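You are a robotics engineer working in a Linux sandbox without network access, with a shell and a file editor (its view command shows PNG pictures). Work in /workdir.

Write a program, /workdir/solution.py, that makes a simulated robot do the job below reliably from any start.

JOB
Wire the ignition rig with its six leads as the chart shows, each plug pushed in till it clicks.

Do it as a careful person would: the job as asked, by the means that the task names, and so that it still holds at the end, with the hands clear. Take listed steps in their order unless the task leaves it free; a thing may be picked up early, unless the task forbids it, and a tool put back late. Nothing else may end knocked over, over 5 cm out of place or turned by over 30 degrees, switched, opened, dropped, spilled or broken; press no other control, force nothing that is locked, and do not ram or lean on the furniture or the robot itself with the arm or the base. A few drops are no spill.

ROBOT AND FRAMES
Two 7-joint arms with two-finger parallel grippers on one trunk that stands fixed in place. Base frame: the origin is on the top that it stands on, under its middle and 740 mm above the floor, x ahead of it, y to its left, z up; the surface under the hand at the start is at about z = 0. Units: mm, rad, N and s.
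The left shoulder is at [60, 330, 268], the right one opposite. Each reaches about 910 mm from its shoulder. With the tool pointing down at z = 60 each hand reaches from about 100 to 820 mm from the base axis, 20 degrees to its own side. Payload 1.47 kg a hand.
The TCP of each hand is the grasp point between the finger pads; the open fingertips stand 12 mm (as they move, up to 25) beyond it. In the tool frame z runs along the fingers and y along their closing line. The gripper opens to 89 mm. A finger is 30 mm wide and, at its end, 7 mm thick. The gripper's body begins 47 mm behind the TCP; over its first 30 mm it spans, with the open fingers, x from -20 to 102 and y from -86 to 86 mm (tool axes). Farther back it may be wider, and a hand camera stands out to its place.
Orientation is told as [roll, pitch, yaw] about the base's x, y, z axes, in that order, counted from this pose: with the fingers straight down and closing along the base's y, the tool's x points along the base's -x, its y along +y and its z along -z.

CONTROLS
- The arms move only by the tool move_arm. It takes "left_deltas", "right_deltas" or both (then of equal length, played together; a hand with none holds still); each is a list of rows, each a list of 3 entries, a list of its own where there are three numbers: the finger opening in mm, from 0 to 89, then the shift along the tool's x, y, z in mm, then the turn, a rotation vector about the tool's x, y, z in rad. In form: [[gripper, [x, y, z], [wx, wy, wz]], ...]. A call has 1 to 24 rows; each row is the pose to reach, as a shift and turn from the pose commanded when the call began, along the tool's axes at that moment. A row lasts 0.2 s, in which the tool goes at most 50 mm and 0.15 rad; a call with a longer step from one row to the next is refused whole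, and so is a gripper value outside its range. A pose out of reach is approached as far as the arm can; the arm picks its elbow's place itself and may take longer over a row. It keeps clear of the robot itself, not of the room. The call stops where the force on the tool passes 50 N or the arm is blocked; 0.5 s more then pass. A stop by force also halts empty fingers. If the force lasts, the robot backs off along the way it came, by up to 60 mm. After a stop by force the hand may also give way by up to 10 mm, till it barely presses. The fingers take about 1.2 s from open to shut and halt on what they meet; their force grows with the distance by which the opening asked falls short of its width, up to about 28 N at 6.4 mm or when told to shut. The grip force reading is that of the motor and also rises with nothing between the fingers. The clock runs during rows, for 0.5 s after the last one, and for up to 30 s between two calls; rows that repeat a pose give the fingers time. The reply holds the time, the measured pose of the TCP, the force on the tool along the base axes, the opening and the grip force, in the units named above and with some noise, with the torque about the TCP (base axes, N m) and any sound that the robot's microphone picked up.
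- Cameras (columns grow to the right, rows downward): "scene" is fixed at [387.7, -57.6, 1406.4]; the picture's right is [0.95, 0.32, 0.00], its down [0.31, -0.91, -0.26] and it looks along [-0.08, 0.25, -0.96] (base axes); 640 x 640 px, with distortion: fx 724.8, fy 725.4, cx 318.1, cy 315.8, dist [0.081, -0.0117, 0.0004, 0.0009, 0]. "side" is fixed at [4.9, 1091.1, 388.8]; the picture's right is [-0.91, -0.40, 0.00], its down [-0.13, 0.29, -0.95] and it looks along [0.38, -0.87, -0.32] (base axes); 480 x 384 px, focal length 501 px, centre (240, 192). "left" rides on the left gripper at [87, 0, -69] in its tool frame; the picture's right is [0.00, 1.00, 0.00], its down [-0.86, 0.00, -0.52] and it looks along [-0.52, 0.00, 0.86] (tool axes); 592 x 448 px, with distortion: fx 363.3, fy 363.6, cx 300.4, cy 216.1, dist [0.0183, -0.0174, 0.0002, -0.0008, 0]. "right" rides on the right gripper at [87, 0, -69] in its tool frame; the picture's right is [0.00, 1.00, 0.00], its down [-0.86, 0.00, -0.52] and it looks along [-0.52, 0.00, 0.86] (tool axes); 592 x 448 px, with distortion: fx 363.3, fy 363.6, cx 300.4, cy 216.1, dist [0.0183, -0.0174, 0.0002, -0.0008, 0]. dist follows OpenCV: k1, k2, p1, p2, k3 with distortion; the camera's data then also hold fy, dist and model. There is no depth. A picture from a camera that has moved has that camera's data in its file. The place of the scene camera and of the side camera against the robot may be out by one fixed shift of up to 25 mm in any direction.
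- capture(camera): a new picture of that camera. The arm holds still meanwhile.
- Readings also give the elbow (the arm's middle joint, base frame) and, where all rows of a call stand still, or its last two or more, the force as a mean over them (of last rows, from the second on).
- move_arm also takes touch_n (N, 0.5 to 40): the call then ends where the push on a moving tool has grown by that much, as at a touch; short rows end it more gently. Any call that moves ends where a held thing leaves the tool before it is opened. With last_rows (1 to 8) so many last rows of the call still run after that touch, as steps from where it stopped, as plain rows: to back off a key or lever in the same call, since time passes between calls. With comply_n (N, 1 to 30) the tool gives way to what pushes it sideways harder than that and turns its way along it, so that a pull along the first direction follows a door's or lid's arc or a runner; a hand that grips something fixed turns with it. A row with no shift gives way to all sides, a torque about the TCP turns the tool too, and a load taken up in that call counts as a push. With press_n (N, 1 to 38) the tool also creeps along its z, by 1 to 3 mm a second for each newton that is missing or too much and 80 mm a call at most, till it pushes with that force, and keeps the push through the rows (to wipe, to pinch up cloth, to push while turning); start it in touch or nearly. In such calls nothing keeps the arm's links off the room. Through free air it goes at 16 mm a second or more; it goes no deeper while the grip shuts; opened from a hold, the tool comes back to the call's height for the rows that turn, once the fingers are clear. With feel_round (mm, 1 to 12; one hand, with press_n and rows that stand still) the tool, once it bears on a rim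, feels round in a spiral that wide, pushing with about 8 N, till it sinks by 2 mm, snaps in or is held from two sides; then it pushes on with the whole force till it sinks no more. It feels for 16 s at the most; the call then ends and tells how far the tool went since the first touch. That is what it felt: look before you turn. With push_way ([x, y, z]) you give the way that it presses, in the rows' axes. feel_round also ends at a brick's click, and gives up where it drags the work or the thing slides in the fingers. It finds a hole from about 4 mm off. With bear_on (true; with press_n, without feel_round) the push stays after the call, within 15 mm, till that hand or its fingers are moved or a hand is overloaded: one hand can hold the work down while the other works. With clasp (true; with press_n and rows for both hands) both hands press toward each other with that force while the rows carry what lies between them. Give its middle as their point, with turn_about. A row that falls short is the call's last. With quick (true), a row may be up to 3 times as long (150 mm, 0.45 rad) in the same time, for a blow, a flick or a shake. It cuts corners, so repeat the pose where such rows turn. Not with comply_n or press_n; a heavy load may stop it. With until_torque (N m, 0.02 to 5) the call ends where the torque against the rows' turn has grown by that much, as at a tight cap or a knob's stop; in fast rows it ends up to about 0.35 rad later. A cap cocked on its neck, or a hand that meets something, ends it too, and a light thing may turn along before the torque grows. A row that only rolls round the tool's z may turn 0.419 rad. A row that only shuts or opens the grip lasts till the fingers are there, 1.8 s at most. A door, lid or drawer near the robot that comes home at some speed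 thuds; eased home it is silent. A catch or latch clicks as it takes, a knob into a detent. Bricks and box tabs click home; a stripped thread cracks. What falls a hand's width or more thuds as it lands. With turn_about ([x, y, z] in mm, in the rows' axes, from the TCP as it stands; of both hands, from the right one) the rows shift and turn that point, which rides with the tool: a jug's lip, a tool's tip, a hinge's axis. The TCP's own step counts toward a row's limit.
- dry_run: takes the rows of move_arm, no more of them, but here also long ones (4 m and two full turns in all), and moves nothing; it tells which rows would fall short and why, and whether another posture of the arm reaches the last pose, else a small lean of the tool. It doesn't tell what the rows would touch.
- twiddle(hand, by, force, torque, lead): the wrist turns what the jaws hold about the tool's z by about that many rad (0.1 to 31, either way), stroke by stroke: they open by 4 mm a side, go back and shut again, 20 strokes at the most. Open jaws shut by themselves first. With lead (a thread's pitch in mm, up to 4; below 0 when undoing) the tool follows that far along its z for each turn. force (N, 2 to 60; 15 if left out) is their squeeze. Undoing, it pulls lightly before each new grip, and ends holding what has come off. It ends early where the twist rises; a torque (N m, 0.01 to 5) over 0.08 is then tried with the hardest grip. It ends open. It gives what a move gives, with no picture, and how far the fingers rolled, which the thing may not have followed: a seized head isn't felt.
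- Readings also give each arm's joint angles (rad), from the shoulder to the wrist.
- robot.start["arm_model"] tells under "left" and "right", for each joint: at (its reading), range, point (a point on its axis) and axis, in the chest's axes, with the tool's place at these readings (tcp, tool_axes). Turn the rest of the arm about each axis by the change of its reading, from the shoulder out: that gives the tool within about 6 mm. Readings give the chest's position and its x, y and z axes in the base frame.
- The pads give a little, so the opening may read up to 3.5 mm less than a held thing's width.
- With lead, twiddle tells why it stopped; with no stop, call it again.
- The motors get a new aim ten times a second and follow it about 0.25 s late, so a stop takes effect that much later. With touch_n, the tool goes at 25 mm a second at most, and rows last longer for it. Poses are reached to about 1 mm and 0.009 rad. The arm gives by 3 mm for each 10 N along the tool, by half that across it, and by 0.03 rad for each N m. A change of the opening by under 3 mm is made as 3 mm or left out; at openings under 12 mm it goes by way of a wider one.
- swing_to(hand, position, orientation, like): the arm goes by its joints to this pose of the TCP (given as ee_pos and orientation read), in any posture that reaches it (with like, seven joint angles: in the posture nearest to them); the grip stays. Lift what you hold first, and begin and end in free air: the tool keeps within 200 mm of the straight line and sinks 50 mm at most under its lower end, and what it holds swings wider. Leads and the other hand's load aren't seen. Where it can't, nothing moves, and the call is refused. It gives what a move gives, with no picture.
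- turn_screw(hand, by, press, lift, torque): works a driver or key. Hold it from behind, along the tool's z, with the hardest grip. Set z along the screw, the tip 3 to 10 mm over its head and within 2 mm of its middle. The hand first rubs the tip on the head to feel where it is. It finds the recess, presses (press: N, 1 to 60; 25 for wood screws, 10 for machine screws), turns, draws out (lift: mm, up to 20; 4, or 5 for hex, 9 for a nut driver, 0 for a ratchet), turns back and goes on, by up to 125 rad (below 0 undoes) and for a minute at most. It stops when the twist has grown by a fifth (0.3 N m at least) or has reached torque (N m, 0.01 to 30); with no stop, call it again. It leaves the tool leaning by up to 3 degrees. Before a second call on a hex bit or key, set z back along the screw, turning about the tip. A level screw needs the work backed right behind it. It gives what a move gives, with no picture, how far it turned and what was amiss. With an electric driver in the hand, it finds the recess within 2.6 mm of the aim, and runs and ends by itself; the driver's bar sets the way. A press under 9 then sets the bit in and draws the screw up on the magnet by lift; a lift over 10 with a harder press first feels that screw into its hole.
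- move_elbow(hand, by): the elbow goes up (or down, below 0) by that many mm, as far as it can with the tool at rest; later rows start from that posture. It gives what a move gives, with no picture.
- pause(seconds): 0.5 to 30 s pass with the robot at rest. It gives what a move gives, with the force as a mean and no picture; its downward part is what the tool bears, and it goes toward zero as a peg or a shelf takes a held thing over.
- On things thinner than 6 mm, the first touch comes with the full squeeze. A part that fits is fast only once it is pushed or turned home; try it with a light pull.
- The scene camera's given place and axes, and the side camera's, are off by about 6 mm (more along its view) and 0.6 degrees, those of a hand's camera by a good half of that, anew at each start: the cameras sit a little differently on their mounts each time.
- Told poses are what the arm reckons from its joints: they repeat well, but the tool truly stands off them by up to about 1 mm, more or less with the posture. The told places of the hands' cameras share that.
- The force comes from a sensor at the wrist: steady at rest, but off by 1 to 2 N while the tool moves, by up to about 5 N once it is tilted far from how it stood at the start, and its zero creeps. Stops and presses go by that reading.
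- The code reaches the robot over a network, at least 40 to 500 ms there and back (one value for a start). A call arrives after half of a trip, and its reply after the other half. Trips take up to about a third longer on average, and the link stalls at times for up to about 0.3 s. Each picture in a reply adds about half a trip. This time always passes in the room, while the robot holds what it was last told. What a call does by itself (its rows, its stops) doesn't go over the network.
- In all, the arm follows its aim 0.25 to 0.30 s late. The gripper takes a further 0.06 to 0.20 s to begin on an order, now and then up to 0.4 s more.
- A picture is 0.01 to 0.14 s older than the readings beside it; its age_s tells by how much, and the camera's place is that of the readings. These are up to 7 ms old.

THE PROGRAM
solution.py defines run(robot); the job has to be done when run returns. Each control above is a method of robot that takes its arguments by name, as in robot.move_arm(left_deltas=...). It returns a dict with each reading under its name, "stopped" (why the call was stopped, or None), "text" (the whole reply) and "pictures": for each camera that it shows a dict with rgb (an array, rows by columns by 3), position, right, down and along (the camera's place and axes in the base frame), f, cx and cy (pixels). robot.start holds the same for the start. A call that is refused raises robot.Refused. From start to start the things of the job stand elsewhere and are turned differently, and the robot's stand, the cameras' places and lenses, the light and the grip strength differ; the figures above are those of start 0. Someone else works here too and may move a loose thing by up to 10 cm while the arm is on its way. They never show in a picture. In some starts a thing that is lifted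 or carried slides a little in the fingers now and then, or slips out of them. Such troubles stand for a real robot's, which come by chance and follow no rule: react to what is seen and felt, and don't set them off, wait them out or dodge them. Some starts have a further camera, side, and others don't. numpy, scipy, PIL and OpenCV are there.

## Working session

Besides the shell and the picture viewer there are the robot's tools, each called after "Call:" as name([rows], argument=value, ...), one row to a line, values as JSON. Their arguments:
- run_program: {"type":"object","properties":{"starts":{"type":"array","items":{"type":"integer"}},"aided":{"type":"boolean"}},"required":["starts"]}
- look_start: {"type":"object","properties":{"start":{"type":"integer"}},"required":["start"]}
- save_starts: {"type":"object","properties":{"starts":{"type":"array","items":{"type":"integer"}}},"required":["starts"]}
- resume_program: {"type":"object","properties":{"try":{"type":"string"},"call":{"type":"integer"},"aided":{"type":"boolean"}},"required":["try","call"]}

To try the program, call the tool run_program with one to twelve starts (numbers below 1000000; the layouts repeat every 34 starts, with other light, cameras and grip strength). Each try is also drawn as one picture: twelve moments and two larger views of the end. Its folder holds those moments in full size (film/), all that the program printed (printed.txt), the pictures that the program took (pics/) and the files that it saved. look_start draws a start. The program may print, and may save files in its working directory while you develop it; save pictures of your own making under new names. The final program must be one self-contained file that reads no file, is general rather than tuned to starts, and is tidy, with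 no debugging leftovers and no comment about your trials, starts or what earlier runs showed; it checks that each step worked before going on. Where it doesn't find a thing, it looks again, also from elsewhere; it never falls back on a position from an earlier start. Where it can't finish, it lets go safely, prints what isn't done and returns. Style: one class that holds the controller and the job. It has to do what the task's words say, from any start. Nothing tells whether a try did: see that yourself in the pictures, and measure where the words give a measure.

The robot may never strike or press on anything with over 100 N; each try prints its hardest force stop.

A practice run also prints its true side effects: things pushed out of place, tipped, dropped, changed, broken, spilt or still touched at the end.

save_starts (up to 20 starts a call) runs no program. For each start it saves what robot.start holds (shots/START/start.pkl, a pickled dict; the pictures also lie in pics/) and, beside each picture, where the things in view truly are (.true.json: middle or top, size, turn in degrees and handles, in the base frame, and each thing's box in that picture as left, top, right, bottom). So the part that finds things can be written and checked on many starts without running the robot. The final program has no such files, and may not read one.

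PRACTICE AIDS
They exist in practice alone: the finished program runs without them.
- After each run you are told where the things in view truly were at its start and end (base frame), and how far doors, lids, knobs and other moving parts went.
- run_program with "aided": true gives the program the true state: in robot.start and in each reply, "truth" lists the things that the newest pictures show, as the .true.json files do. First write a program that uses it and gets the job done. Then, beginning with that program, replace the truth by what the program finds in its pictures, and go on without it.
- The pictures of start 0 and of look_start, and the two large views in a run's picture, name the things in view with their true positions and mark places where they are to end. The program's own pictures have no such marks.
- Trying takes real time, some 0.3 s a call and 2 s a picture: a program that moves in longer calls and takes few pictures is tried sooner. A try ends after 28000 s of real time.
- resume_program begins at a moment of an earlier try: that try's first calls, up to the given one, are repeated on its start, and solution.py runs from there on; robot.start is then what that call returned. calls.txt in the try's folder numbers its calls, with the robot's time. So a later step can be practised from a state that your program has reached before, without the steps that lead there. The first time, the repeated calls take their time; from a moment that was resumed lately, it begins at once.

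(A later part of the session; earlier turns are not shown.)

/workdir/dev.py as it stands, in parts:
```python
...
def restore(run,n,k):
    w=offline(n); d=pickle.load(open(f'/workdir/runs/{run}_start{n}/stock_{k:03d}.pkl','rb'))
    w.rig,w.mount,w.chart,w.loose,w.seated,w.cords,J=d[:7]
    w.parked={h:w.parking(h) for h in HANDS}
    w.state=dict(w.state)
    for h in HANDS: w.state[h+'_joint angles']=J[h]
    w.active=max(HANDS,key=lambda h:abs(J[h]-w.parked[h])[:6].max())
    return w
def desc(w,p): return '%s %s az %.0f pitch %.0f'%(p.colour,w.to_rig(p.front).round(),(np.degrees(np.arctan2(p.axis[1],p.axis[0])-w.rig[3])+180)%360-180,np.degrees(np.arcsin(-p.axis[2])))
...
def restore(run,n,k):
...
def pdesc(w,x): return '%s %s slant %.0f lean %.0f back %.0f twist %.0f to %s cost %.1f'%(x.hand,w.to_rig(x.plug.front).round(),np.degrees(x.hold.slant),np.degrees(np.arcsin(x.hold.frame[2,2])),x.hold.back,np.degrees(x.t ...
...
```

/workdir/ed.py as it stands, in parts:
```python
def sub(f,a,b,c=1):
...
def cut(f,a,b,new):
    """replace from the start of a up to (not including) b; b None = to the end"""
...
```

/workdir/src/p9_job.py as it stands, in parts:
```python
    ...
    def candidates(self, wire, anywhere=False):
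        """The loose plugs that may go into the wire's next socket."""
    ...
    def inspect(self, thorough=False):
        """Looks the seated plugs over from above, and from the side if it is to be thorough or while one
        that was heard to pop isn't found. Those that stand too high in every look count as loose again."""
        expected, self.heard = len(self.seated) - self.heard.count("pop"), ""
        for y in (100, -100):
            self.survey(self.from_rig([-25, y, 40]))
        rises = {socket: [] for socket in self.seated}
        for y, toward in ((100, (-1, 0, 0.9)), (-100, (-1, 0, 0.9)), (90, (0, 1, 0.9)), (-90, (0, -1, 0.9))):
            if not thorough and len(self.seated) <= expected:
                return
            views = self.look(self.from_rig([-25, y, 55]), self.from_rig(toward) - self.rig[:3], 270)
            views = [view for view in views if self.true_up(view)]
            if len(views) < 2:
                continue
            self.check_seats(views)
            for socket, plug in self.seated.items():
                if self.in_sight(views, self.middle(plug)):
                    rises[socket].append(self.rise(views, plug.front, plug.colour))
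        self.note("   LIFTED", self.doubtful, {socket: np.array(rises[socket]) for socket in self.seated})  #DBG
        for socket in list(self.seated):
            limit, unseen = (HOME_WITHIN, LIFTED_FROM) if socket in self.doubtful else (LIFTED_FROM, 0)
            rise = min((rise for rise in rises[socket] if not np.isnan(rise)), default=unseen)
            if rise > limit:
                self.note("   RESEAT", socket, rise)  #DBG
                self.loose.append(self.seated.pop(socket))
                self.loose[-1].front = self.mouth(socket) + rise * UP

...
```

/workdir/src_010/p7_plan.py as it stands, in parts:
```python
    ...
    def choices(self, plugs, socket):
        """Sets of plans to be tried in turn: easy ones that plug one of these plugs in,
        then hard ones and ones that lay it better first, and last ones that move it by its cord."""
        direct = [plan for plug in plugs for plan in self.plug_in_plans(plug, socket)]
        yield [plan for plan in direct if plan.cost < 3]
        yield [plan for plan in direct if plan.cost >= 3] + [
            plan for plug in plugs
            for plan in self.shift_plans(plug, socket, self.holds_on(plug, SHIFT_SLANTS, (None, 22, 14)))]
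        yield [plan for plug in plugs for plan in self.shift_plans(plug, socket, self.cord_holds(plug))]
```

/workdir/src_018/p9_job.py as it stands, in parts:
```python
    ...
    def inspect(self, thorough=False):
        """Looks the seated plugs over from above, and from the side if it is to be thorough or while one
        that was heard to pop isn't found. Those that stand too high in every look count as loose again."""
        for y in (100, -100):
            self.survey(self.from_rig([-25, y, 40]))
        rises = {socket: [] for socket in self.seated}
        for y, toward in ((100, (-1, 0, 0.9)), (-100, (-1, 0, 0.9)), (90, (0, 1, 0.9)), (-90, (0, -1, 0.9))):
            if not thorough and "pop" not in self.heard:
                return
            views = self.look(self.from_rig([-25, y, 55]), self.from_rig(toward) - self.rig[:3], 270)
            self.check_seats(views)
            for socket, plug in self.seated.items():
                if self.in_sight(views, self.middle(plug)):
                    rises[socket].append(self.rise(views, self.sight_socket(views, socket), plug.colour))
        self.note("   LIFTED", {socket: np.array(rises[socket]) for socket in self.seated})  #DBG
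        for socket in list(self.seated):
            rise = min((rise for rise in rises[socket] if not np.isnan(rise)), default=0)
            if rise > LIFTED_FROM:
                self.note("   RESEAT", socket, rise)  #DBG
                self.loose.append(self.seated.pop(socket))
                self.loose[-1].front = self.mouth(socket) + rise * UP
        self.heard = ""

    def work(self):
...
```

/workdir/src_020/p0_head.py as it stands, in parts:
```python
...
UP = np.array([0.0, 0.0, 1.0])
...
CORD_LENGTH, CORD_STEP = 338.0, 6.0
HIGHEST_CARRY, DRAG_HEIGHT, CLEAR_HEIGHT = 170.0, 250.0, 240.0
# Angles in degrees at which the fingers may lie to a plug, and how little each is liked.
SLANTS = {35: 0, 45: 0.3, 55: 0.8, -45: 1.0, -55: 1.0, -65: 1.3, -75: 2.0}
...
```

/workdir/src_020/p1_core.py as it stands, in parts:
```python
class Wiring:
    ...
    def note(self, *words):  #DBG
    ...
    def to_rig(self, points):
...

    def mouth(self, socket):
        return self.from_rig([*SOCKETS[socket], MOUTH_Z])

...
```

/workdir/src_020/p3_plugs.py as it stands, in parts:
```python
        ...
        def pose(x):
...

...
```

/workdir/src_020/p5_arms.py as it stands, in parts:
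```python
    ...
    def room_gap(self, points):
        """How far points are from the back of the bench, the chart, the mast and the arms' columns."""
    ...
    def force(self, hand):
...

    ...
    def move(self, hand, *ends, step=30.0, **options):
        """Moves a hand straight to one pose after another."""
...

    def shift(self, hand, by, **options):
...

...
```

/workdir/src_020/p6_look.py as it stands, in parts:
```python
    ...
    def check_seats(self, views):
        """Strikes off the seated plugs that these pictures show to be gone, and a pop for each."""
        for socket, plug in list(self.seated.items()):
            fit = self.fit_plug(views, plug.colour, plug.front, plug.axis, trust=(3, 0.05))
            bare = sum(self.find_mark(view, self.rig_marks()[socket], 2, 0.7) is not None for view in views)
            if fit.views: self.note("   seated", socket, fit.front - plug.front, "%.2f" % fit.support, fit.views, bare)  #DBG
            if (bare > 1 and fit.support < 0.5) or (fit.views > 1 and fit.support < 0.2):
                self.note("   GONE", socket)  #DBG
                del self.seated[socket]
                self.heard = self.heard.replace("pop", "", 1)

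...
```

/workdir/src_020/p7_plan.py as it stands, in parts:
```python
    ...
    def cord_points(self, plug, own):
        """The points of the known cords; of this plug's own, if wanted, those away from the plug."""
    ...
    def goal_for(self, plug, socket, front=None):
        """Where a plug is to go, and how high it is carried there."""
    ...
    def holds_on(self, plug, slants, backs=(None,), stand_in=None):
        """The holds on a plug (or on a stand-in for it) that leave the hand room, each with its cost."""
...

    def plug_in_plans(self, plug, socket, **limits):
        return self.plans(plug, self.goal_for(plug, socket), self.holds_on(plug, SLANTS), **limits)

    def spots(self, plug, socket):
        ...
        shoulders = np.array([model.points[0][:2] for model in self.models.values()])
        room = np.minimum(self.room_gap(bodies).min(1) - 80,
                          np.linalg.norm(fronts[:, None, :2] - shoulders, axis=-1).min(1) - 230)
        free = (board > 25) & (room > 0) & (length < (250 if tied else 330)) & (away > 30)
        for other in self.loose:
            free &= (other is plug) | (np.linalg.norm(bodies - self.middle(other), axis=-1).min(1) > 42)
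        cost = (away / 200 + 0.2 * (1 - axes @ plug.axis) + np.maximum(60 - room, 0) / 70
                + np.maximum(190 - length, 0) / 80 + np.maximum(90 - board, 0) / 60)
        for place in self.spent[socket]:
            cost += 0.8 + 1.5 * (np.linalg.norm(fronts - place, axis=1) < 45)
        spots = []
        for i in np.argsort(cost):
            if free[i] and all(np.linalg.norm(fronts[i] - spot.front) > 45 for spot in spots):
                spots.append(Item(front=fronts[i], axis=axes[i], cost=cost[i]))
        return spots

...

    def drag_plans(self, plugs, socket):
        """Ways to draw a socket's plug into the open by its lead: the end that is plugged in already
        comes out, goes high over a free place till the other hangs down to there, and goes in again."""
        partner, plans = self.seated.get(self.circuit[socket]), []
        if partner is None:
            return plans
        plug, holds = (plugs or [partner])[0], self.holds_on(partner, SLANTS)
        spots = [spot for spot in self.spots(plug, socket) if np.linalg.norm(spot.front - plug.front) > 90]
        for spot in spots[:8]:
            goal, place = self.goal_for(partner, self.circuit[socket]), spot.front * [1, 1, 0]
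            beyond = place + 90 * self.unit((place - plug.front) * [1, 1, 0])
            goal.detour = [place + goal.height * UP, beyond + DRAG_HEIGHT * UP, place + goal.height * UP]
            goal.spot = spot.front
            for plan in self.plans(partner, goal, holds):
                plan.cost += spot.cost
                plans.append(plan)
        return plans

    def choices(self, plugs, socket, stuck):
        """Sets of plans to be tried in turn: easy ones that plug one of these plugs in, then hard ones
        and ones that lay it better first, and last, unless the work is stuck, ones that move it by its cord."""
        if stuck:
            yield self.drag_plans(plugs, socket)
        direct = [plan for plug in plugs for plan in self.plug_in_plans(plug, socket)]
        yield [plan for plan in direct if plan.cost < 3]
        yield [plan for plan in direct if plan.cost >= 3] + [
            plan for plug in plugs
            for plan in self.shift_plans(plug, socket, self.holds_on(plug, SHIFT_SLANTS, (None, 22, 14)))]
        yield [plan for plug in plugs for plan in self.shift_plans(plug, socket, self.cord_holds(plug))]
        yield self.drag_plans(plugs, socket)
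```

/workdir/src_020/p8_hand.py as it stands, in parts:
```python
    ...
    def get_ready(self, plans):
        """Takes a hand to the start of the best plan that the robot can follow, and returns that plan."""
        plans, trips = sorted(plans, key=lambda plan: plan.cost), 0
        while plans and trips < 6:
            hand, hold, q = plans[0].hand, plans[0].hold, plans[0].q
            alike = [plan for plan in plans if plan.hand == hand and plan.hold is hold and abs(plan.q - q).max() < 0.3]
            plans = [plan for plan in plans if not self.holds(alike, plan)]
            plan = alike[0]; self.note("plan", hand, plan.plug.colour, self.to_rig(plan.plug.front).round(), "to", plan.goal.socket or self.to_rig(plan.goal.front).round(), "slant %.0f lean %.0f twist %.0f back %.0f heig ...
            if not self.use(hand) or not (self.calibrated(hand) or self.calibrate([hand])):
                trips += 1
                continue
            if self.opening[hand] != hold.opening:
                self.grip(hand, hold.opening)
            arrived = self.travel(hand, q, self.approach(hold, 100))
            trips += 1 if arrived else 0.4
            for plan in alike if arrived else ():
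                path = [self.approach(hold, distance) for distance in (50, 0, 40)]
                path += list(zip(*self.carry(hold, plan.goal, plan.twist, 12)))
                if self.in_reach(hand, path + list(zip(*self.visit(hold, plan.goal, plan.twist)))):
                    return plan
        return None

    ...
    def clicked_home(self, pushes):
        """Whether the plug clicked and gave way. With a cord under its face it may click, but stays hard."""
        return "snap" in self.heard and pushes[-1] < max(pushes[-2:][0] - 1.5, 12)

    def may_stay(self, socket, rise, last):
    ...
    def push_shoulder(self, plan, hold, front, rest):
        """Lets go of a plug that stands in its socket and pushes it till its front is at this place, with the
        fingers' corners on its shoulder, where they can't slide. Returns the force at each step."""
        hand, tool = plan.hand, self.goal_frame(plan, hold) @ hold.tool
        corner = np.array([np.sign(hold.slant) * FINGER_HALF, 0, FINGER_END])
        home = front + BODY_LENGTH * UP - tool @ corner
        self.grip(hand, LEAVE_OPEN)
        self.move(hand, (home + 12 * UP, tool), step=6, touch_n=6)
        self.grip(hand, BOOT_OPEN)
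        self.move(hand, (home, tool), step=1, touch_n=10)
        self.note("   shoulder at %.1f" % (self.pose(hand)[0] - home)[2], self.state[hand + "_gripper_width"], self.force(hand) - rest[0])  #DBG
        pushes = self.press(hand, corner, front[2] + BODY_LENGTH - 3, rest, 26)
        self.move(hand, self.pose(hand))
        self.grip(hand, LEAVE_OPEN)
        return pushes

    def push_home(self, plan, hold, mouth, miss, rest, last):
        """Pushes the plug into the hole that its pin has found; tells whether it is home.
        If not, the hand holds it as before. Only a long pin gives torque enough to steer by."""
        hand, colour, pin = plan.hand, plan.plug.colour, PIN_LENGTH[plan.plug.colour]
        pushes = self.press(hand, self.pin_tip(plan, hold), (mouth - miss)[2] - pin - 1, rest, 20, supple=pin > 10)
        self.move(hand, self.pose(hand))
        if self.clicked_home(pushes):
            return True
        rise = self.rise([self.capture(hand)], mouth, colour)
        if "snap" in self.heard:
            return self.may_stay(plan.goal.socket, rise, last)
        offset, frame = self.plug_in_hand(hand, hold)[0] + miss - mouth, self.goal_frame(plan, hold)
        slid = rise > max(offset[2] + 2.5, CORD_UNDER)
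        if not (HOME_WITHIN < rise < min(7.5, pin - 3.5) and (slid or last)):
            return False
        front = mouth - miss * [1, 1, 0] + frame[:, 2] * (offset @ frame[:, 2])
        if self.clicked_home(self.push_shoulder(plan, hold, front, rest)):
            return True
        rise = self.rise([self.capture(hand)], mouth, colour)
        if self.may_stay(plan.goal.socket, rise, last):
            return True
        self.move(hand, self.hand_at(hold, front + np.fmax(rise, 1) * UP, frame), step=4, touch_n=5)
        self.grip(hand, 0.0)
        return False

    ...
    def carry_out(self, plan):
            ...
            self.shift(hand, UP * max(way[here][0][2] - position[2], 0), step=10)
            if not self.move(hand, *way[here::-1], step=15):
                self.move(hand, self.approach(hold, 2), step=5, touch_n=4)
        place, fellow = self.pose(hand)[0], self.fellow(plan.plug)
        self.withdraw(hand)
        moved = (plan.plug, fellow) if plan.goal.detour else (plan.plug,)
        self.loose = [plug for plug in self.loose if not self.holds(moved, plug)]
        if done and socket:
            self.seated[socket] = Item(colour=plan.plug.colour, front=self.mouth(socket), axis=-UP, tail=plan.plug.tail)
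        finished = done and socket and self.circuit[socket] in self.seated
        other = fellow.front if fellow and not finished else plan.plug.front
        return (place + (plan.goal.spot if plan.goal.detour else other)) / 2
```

```bash
cd /workdir; cp -r src src_021; cat ed.py; cat build.py; python - <<'E'
from ed import sub,cut
sub('src/p0_head.py','HIGHEST_CARRY, DRAG_HEIGHT, CLEAR_HEIGHT = 170.0, 250.0, 240.0',
'''HIGHEST_CARRY, CLEAR_HEIGHT = 170.0, 240.0
# With one plug at these heights, the other one hangs free and just reaches the table.
HOIST_HEIGHT, LANDING_HEIGHT = 420.0, 285.0''')
# seats
sub('src/p6_look.py','''            if (bare > 1 and fit.support < 0.5) or (fit.views > 1 and fit.support < 0.2):''',
'''            missed = fit.views > 1 and fit.support < (0.1 if "pop" in self.heard else 0.02)
            if missed or (bare > 1 and fit.support < 0.5):''')
sub('src/p9_job.py','''        expected, self.heard = len(self.seated) - self.heard.count("pop"), ""
''','')
sub('src/p9_job.py','''            if not thorough and len(self.seated) <= expected:
                return
''','''            if not thorough and "pop" not in self.heard:
                return
''')
sub('src/p9_job.py','''        self.note("   LIFTED"''','''        self.heard = ""
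        self.note("   LIFTED"''')
# pushing on
sub('src/p8_hand.py','''        return "snap" in self.heard and pushes[-1] < max(pushes[-2:][0] - 1.5, 12)
''','''        return "snap" in self.heard and pushes[-1] < max(pushes[-2:][0] - 3, 12)

    def end_push(self, hand, pushes, rest):
        """Takes the force off the plug. One that has clicked is first pushed the last bit of its way."""
        for _ in range(3 * self.clicked_home(pushes)):
            if (self.force(hand) - rest[0])[2] < 12:
                self.shift(hand, -1.5 * UP)
                self.note("   on", self.pose(hand)[0][2], self.force(hand) - rest[0])  #DBG
        self.move(hand, self.pose(hand))
''')
sub('src/p8_hand.py','''rest, 26)
        self.move(hand, self.pose(hand))
''','''rest, 26)
        self.end_push(hand, pushes, rest)
''')
sub('src/p8_hand.py','''supple=pin > 10)
        self.move(hand, self.pose(hand))
''','''supple=pin > 10)
        self.end_push(hand, pushes, rest)
''')
sub('src/p8_hand.py','''            self.seated[socket] = Item(colour=plan.plug.colour, front=self.mouth(socket), axis=-UP, tail=plan.plug.tail)
''','''            self.seated[socket] = self.seat(plan.plug, socket)
''')
# hoisting
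sub('src/p7_plan.py','''    def plug_in_plans(self, plug, socket, **limits):
        return self.plans(plug, self.goal_for(plug, socket), self.holds_on(plug, SLANTS), **limits)
''','''    def seat(self, plug, socket):
        """A plug as it will stand in a socket."""
        return Item(colour=plug.colour, front=self.mouth(socket), axis=-UP, tail=plug.tail)

    def crossing(self, plug, points):
        """A place where the cord of another loose lead crosses these points of a plug's lead, or None."""
        others = [other for other in self.loose if other is not plug and other is not self.fellow(plug)]
        cords = [cord.points for cord in self.cords if any(self.holds(others, end) for end in cord.ends)]
        cords = np.concatenate(cords + [other.tail for other in others] + [np.full((1, 3), np.inf)])
        crossed = points[np.linalg.norm(points[:, None, :2] - cords[:, :2], axis=-1).min(1) < 4.5]
        return crossed.mean(0) if len(crossed) else None

    def plug_in_plans(self, plug, socket, **limits):
        """Ways to take a plug to a socket. A loose lead that lies crossed with another is hoisted on the way."""
        fellow, hoists = self.fellow(plug), []
        if self.holds(self.loose, fellow):
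            hook = self.crossing(plug, next(cord.points for cord in self.cords if self.holds(cord.ends, plug)))
            hoists = [] if hook is None else self.hoist_plans(plug, socket, fellow, hook)
        return hoists or self.plans(plug, self.goal_for(plug, socket), self.holds_on(plug, SLANTS), **limits)
''')
cut('src/p7_plan.py','    def drag_plans(','    def choices(','''    def hoist_plans(self, plug, socket, fellow, hook):
        """Ways to take a plug to a socket by way of a place high over the hook, so that its lead is drawn
        out of what it lies in and hangs down, and the fellow plug is then set down in the open."""
        seated, holds, plans = self.seated, self.holds_on(plug, SLANTS), []
        self.seated = {socket: self.seat(plug, socket), **seated}
        spots = self.spots(fellow, self.circuit[socket])
        self.seated = seated
        for rank, spot in enumerate(spots[:8]):
            first, second = hook * [1, 1, 0], spot.front * [1, 1, 0]
            if (plans and rank > 2) or self.room_gap(np.linspace(first, second, 8)[2:] + 150 * UP).min() < 30:
                continue
            goal = self.goal_for(plug, socket)
            goal.detour = [first + HOIST_HEIGHT * UP, second + HOIST_HEIGHT * UP, second + LANDING_HEIGHT * UP]
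            goal.spot = spot.front
            for plan in self.plans(plug, goal, holds):
                plan.cost += spot.cost - spots[0].cost
                plans.append(plan)
        return plans

    def drag_plans(self, plugs, socket):
        """Ways to bring a socket's plug into the open by its lead: the end that is plugged in already
        comes out, is hoisted and goes in again."""
        partner = self.seated.get(self.circuit[socket])
        if partner is None:
            return []
        plug = (plugs or [partner])[0]
        return self.hoist_plans(partner, self.circuit[socket], plug, plug.front)

''')
sub('src/p7_plan.py','''        and ones that lay it better first, and last, unless the work is stuck, ones that move it by its cord."""
        if stuck:
''','''        and ones that lay it better first, and last ones that move it by its cord.
        Those come first if the work is stuck or another lead lies across the plug."""
        lengths = np.arange(-75, 1, 4)[:, None]
        covered = any(self.crossing(plug, plug.front + lengths * plug.axis) is not None for plug in plugs)
        if stuck or (covered and not self.spent[socket]):
''')
sub('src/p7_plan.py','''        for place in self.spent[socket]:
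''','''        cost += np.linalg.norm(bodies[:, :, None] - self.cord_points(plug, False), axis=-1).min((1, 2), initial=99) < 25
        for place in self.spent[socket]:
''')
sub('src/p8_hand.py','''plan = alike[0]; self.note("plan", hand,''','''plan = alike[0]; self.note("plan", hand,''')
sub('src/p8_hand.py','''hold.back, plan.goal.height, plan.cost, hold.cost))  #DBG''','''hold.back, plan.goal.height, plan.cost, hold.cost), *["HOIST", self.to_rig(plan.goal.spot).round()] if plan.goal.detour else [])  #DBG''')
E
grep -n "tail" src/*.py | cut -c1-170
```

```text
def sub(f,a,b,c=1):
    f='/workdir/src/'+f; s=open(f).read(); assert s.count(a)>=1,(f,a); assert c==0 or s.count(a)==1,('many',f,a); open(f,'w').write(s.replace(a,b))
def cut(f,a,b,new):
    """replace from the start of a up to (not including) b; b None = to the end"""
    f='/workdir/src/'+f; s=open(f).read(); i=s.index(a); j=len(s) if b is None else s.index(b,i+1); open(f,'w').write(s[:i]+new+s[j:])
import glob,sys,re
s=''.join(open(f).read() for f in sorted(glob.glob('/workdir/src/p*.py')))
if len(sys.argv)>1 and sys.argv[1]!='final': s+=open(sys.argv[1]).read()
else: s+=open('/workdir/src/run.py').read()
if 'final' in sys.argv: s=''.join(l for l in s.splitlines(True) if '#DBG' not in l)
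open('/workdir/solution.py','w').write(s); compile(s,'s','exec'); print(len(s.splitlines()),'lines')
src/p4_cords.py:33:        The plug keeps the first stretch of its cord as its tail."""
src/p4_cords.py:55:                plug.tail = paths[0]
src/p7_plan.py:156:            point, behind = plug.tail[index], BOOT_END + index * CORD_STEP
src/p7_plan.py:157:            axis = self.unit((plug.tail[index - 2] - plug.tail[index + 2]) * [1, 1, 0])
src/p7_plan.py:223:        anchor = fellow.front - BOOT_END * fellow.axis if fellow else plug.tail[-1]
src/p8_hand.py:391:            self.seated[socket] = Item(colour=plan.plug.colour, front=self.mouth(socket), axis=-UP, tail=plan.plug.tail)Traceback (most recent call last):
  File "<stdin>", line 2, in <module>
  File "/workdir/ed.py", line 2, in sub
    f='/workdir/src/'+f; s=open(f).read(); assert s.count(a)>=1,(f,a); assert c==0 or s.count(a)==1,('many',f,a); open(f,'w').write(s.replace(a,b))
                           ~~~~^^^
FileNotFoundError: [Errno 2] No such file or directory: '/workdir/src/src/p0_head.py'
```

```bash
cd /workdir; python - <<'E'
from ed import sub,cut
sub('p0_head.py','HIGHEST_CARRY, DRAG_HEIGHT, CLEAR_HEIGHT = 170.0, 250.0, 240.0',
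'''HIGHEST_CARRY, CLEAR_HEIGHT = 170.0, 240.0
# With one plug at these heights, the other one hangs free and just reaches the table.
HOIST_HEIGHT, LANDING_HEIGHT = 420.0, 285.0''')
# seats
sub('p6_look.py','''            if (bare > 1 and fit.support < 0.5) or (fit.views > 1 and fit.support < 0.2):''',
'''            missed = fit.views > 1 and fit.support < (0.1 if "pop" in self.heard else 0.02)
            if missed or (bare > 1 and fit.support < 0.5):''')
sub('p9_job.py','''        expected, self.heard = len(self.seated) - self.heard.count("pop"), ""
''','')
sub('p9_job.py','''            if not thorough and len(self.seated) <= expected:
                return
''','''            if not thorough and "pop" not in self.heard:
                return
''')
sub('p9_job.py','''        self.note("   LIFTED"''','''        self.heard = ""
        self.note("   LIFTED"''')
# pushing on
sub('p8_hand.py','''        return "snap" in self.heard and pushes[-1] < max(pushes[-2:][0] - 1.5, 12)
''','''        return "snap" in self.heard and pushes[-1] < max(pushes[-2:][0] - 3, 12)

    def end_push(self, hand, pushes, rest):
        """Takes the force off the plug. One that has clicked is first pushed the last bit of its way."""
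        for _ in range(3 if self.clicked_home(pushes) else 0):
            if (self.force(hand) - rest[0])[2] < 12:
                self.shift(hand, -1.5 * UP)
                self.note("   on", self.pose(hand)[0][2], self.force(hand) - rest[0])  #DBG
        self.move(hand, self.pose(hand))
''')
sub('p8_hand.py','''rest, 26)
        self.move(hand, self.pose(hand))
''','''rest, 26)
        self.end_push(hand, pushes, rest)
''')
sub('p8_hand.py','''supple=pin > 10)
        self.move(hand, self.pose(hand))
''','''supple=pin > 10)
        self.end_push(hand, pushes, rest)
''')
sub('p8_hand.py','''            self.seated[socket] = Item(colour=plan.plug.colour, front=self.mouth(socket), axis=-UP, tail=plan.plug.tail)
''','''            self.seated[socket] = self.seat(plan.plug, socket)
''')
# hoisting
sub('p7_plan.py','''    def plug_in_plans(self, plug, socket, **limits):
        return self.plans(plug, self.goal_for(plug, socket), self.holds_on(plug, SLANTS), **limits)
''','''    def seat(self, plug, socket):
        """A plug as it will stand in a socket."""
        return Item(colour=plug.colour, front=self.mouth(socket), axis=-UP, tail=plug.tail)

    def crossing(self, plug, points):
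        """The place where the cord of another loose lead crosses these points of a plug's lead, or None."""
        others = [other for other in self.loose if other is not plug and other is not self.fellow(plug)]
        cords = [cord.points for cord in self.cords if any(self.holds(others, end) for end in cord.ends)]
        cords = np.concatenate(cords + [other.tail for other in others] + [np.zeros((0, 3))])
        crossed = points[np.linalg.norm(points[:, None, :2] - cords[:, :2], axis=-1).min(1, initial=99) < 4.5]
        return crossed.mean(0) if len(crossed) else None

    def plug_in_plans(self, plug, socket, **limits):
        """Ways to take a plug to a socket. A loose lead that lies crossed with another is hoisted on the way."""
        fellow, hoists = self.fellow(plug), []
        if self.holds(self.loose, fellow):
            hook = self.crossing(plug, next(cord.points for cord in self.cords if self.holds(cord.ends, plug)))
            hoists = [] if hook is None else self.hoist_plans(plug, socket, fellow, hook)
        return hoists or self.plans(plug, self.goal_for(plug, socket), self.holds_on(plug, SLANTS), **limits)
''')
cut('p7_plan.py','    def drag_plans(','    def choices(','''    def hoist_plans(self, plug, socket, fellow, hook):
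        """Ways to take a plug to a socket by way of a place high over the hook, so that its lead is drawn
        out of what it lies in and hangs down, and the fellow plug is then set down in the open."""
        seated, holds, plans = self.seated, self.holds_on(plug, SLANTS), []
        self.seated = {socket: self.seat(plug, socket), **seated}
        spots = self.spots(fellow, self.circuit[socket])
        self.seated = seated
        for rank, spot in enumerate(spots[:8]):
            first, second = hook * [1, 1, 0], spot.front * [1, 1, 0]
            if (plans and rank > 2) or self.room_gap(np.linspace(first, second, 8)[2:] + 150 * UP).min() < 30:
                continue
            goal = self.goal_for(plug, socket)
            goal.detour = [first + HOIST_HEIGHT * UP, second + HOIST_HEIGHT * UP, second + LANDING_HEIGHT * UP]
            goal.spot = spot.front
            for plan in self.plans(plug, goal, holds):
                plan.cost += spot.cost - spots[0].cost
                plans.append(plan)
        return plans

    def drag_plans(self, plugs, socket):
        """Ways to bring a socket's plug into the open by its lead: the end that is plugged in already
        comes out, is hoisted and goes in again."""
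        partner = self.seated.get(self.circuit[socket])
        if partner is None:
            return []
        plug = (plugs or [partner])[0]
        return self.hoist_plans(partner, self.circuit[socket], plug, plug.front)

''')
sub('p7_plan.py','''        and ones that lay it better first, and last, unless the work is stuck, ones that move it by its cord."""
        if stuck:
''','''        and ones that lay it better first, and last ones that move it by its cord or its lead's other end.
        Those come first if the work is stuck or another lead lies across the plug."""
        lengths = np.arange(-75, 1, 4)[:, None]
        covered = any(self.crossing(plug, plug.front + lengths * plug.axis) is not None for plug in plugs)
        if stuck or (covered and not self.spent[socket]):
''')
sub('p7_plan.py','''        for place in self.spent[socket]:
''','''        cost += np.linalg.norm(bodies[:, :, None] - self.cord_points(plug, False), axis=-1).min((1, 2), initial=99) < 25
        for place in self.spent[socket]:
''')
sub('p8_hand.py','''hold.back, plan.goal.height, plan.cost, hold.cost))  #DBG''','''hold.back, plan.goal.height, plan.cost, hold.cost), *["HOIST", self.to_rig(plan.goal.spot).round()] if plan.goal.detour else [])  #DBG''')
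E
cat > t_hoist.py <<'E'
from dev import *
import os
for run,n,k,sock in [('021',94,80,'C'),('021',94,86,'C'),('021',94,98,'4'),('021',84,75,'C'),('019',85,74,'C'),('019',73,78,'C'),('019',100,18,'B'),('021',71,84,'C'),('021',71,96,'4'),('019',68,9,'B'),('019',68,21,'1'),('021',99,72,'C'),('021',94,151,'4')]:
    if not os.path.exists(f'shots/{n}'): print('no shots',n); continue
    w=restore(run,n,k); w.note=lambda *a:None
    wire=('orange',)+tuple(sorted((sock,w.circuit[sock]),reverse=True))
    plugs=w.candidates(wire); t=time.process_time()
    print('==',n,k,sock,[desc(w,p) for p in plugs])
    for i,c in enumerate(w.choices(plugs,sock,False)):
        if c:
            for p in sorted(c,key=lambda p:p.cost)[:2]: print('   ',i,pdesc(w,p),*(['HOIST',w.to_rig(p.goal.detour[0]).round(),w.to_rig(p.goal.spot).round()] if p.goal.detour else []))
            break
    print('    cpu %.1f'%(time.process_time()-t))
E
python t_hoist.py
```

```text
== 94 80 C ['orange [  88. -308.    7.] az 68 pitch 0', 'orange [ 132. -335.    7.] az 64 pitch 0']
    2 left [  88. -308.    7.] slant -90 lean 0 back 33 twist -62 to  [ 212. -272.    9.] az 5 pitch -0 cost 3.2
    2 left [  88. -308.    7.] slant 90 lean 0 back 33 twist -62 to  [ 212. -272.    9.] az 5 pitch -0 cost 3.2
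    cpu 12.7
== 94 86 C ['orange [ 196. -310.    7.] az 53 pitch 0', 'orange [ 208. -269.    7.] az 27 pitch 0', 'orange [  24. -270.    7.] az 119 pitch 0', 'orange [ -15. -283.    7.] az 127 pitch 0']
    0 right [ 208. -269.    7.] slant 45 lean 0 back 24 twist 10 to C cost 1.7 HOIST [  70. -372.  420.] [ 151. -301.    7.]
    0 right [ 208. -269.    7.] slant 35 lean 0 back 22 twist -20 to C cost 1.8 HOIST [  70. -372.  420.] [ 151. -301.    7.]
    cpu 12.6
== 94 98 4 ['orange [ 215. -258.    7.] az -32 pitch -0']
    0 left [ 19. -50.  41.] slant 35 lean -0 back 22 twist -10 to C cost 0.1 HOIST [ 215. -258.  420.] [ 151. -301.    7.]
    0 left [ 19. -50.  41.] slant 35 lean -0 back 22 twist 0 to C cost 0.1 HOIST [ 215. -258.  420.] [ 151. -301.    7.]
    cpu 6.2
== 84 75 C ['orange [  31. -258.    7.] az 117 pitch 0', 'orange [  -7. -276.    7.] az 117 pitch 0', 'orange [ 175. -310.    7.] az 52 pitch 0', 'orange [ 142. -285.    7.] az 53 pitch 0']
    0 right [  31. -258.    7.] slant -65 lean 0 back 30 twist 80 to C cost 2.3
    0 right [  -7. -276.    7.] slant -65 lean 0 back 30 twist 80 to C cost 2.4
    cpu 13.2
== 85 74 C ['orange [  -8. -296.    6.] az 127 pitch 0', 'orange [  30. -274.    6.] az 125 pitch 8', 'orange [ 140. -239.    6.] az 54 pitch -0', 'orange [ 170. -267.    6.] az 56 pitch -0']
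    1 right [  30. -274.    6.] slant 35 lean 0 back 22 twist 90 to C cost 0.9 HOIST [  68. -373.  420.] [ -44. -307.    6.]
    1 right [  30. -274.    6.] slant 35 lean 0 back 22 twist 80 to C cost 0.9 HOIST [  68. -373.  420.] [ -44. -307.    6.]
    cpu 10.4
== 73 78 C ['orange [  85. -263.    7.] az 81 pitch 0', 'orange [ 127. -270.    7.] az 82 pitch 0', 'orange [  -1. -307.    7.] az 111 pitch 0', 'orange [  44. -295.    7.] az 105 pitch 0']
    2 left [  85. -263.    7.] slant -65 lean 0 back 30 twist 180 to C cost 3.9
    2 left [  85. -263.    7.] slant -65 lean 0 back 30 twist 190 to C cost 4.0
    cpu 23.9
== 100 18 B ['orange [112. 291.   7.] az -79 pitch 0', 'orange [ 15. 326.   7.] az -104 pitch 0', 'orange [ 71. 299.   7.] az -78 pitch 0', 'orange [-25. 313.   7.] az -99 pitch -0']
    0 left [ 71. 299.   7.] slant 35 lean 0 back 22 twist 90 to B cost 0.9 HOIST [ 47. 462. 420.] [  9. 286.   7.]
    0 left [112. 291.   7.] slant 35 lean -0 back 22 twist 100 to B cost 1.0 HOIST [ 47. 462. 420.] [  9. 286.   7.]
    cpu 4.8
== 71 84 C ['orange [  45. -296.   10.] az 55 pitch -5', 'orange [  -7. -256.    7.] az 58 pitch -0']
    0 left [  45. -296.   10.] slant -55 lean -0 back 28 twist -10 to C cost 2.5 HOIST [ -64. -403.  421.] [ -19. -311.    7.]
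    0 left [  45. -296.   10.] slant 55 lean -0 back 28 twist -20 to C cost 2.5 HOIST [ -64. -403.  421.] [ -19. -311.    7.]
    cpu 6.4
== 71 96 4 ['orange [ -15. -214.    8.] az -6 pitch -2']
    0 left [ 19. -50.  41.] slant 35 lean -0 back 22 twist 0 to C cost 0.0 HOIST [ -15. -214.  421.] [  10. -311.    7.]
    0 left [ 19. -50.  41.] slant 35 lean 0 back 22 twist 0 to C cost 0.0 HOIST [ -15. -214.  421.] [  10. -311.    7.]
    cpu 5.3
== 68 9 B ['orange [-19. 254.   7.] az -84 pitch 0', 'orange [ 18. 283.   7.] az -86 pitch 0']
    0 left [ 18. 283.   7.] slant 35 lean 0 back 22 twist 10 to B cost 0.8 HOIST [-35. 422. 420.] [-45. 281.   7.]
    0 left [ 18. 283.   7.] slant 35 lean 0 back 22 twist 20 to B cost 0.9 HOIST [-35. 422. 420.] [-45. 281.   7.]
    cpu 1.9
== 68 21 1 []
    3 left [19. 50. 41.] slant 35 lean 0 back 22 twist 0 to B cost 0.0 HOIST [ 19.  50. 420.] [ -3. 312.   7.]
    3 left [19. 50. 41.] slant 35 lean 0 back 22 twist 0 to B cost 0.0 HOIST [ 19.  50. 420.] [ -3. 312.   7.]
    cpu 3.0
== 99 72 C ['orange [ -30. -254.    7.] az 63 pitch 0', 'orange [ 196. -210.    7.] az 55 pitch 0', 'orange [ 231. -234.    7.] az 55 pitch 0', 'orange [   7. -272.    7.] az 63 pitch 0']
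    0 left [ 196. -210.    7.] slant 35 lean 0 back 22 twist 20 to C cost 0.5
    0 left [ 231. -234.    7.] slant 35 lean 0 back 22 twist 20 to C cost 0.5
    cpu 6.4
== 94 151 4 []
    3 left [ 19. -50.  41.] slant 35 lean 0 back 22 twist 0 to C cost 0.0 HOIST [ 19. -50. 420.] [  -3. -312.    7.]
    3 left [ 19. -50.  41.] slant 35 lean 0 back 22 twist -20 to C cost 0.1 HOIST [ 19. -50. 420.] [  -3. -312.    7.]
    cpu 5.1
```

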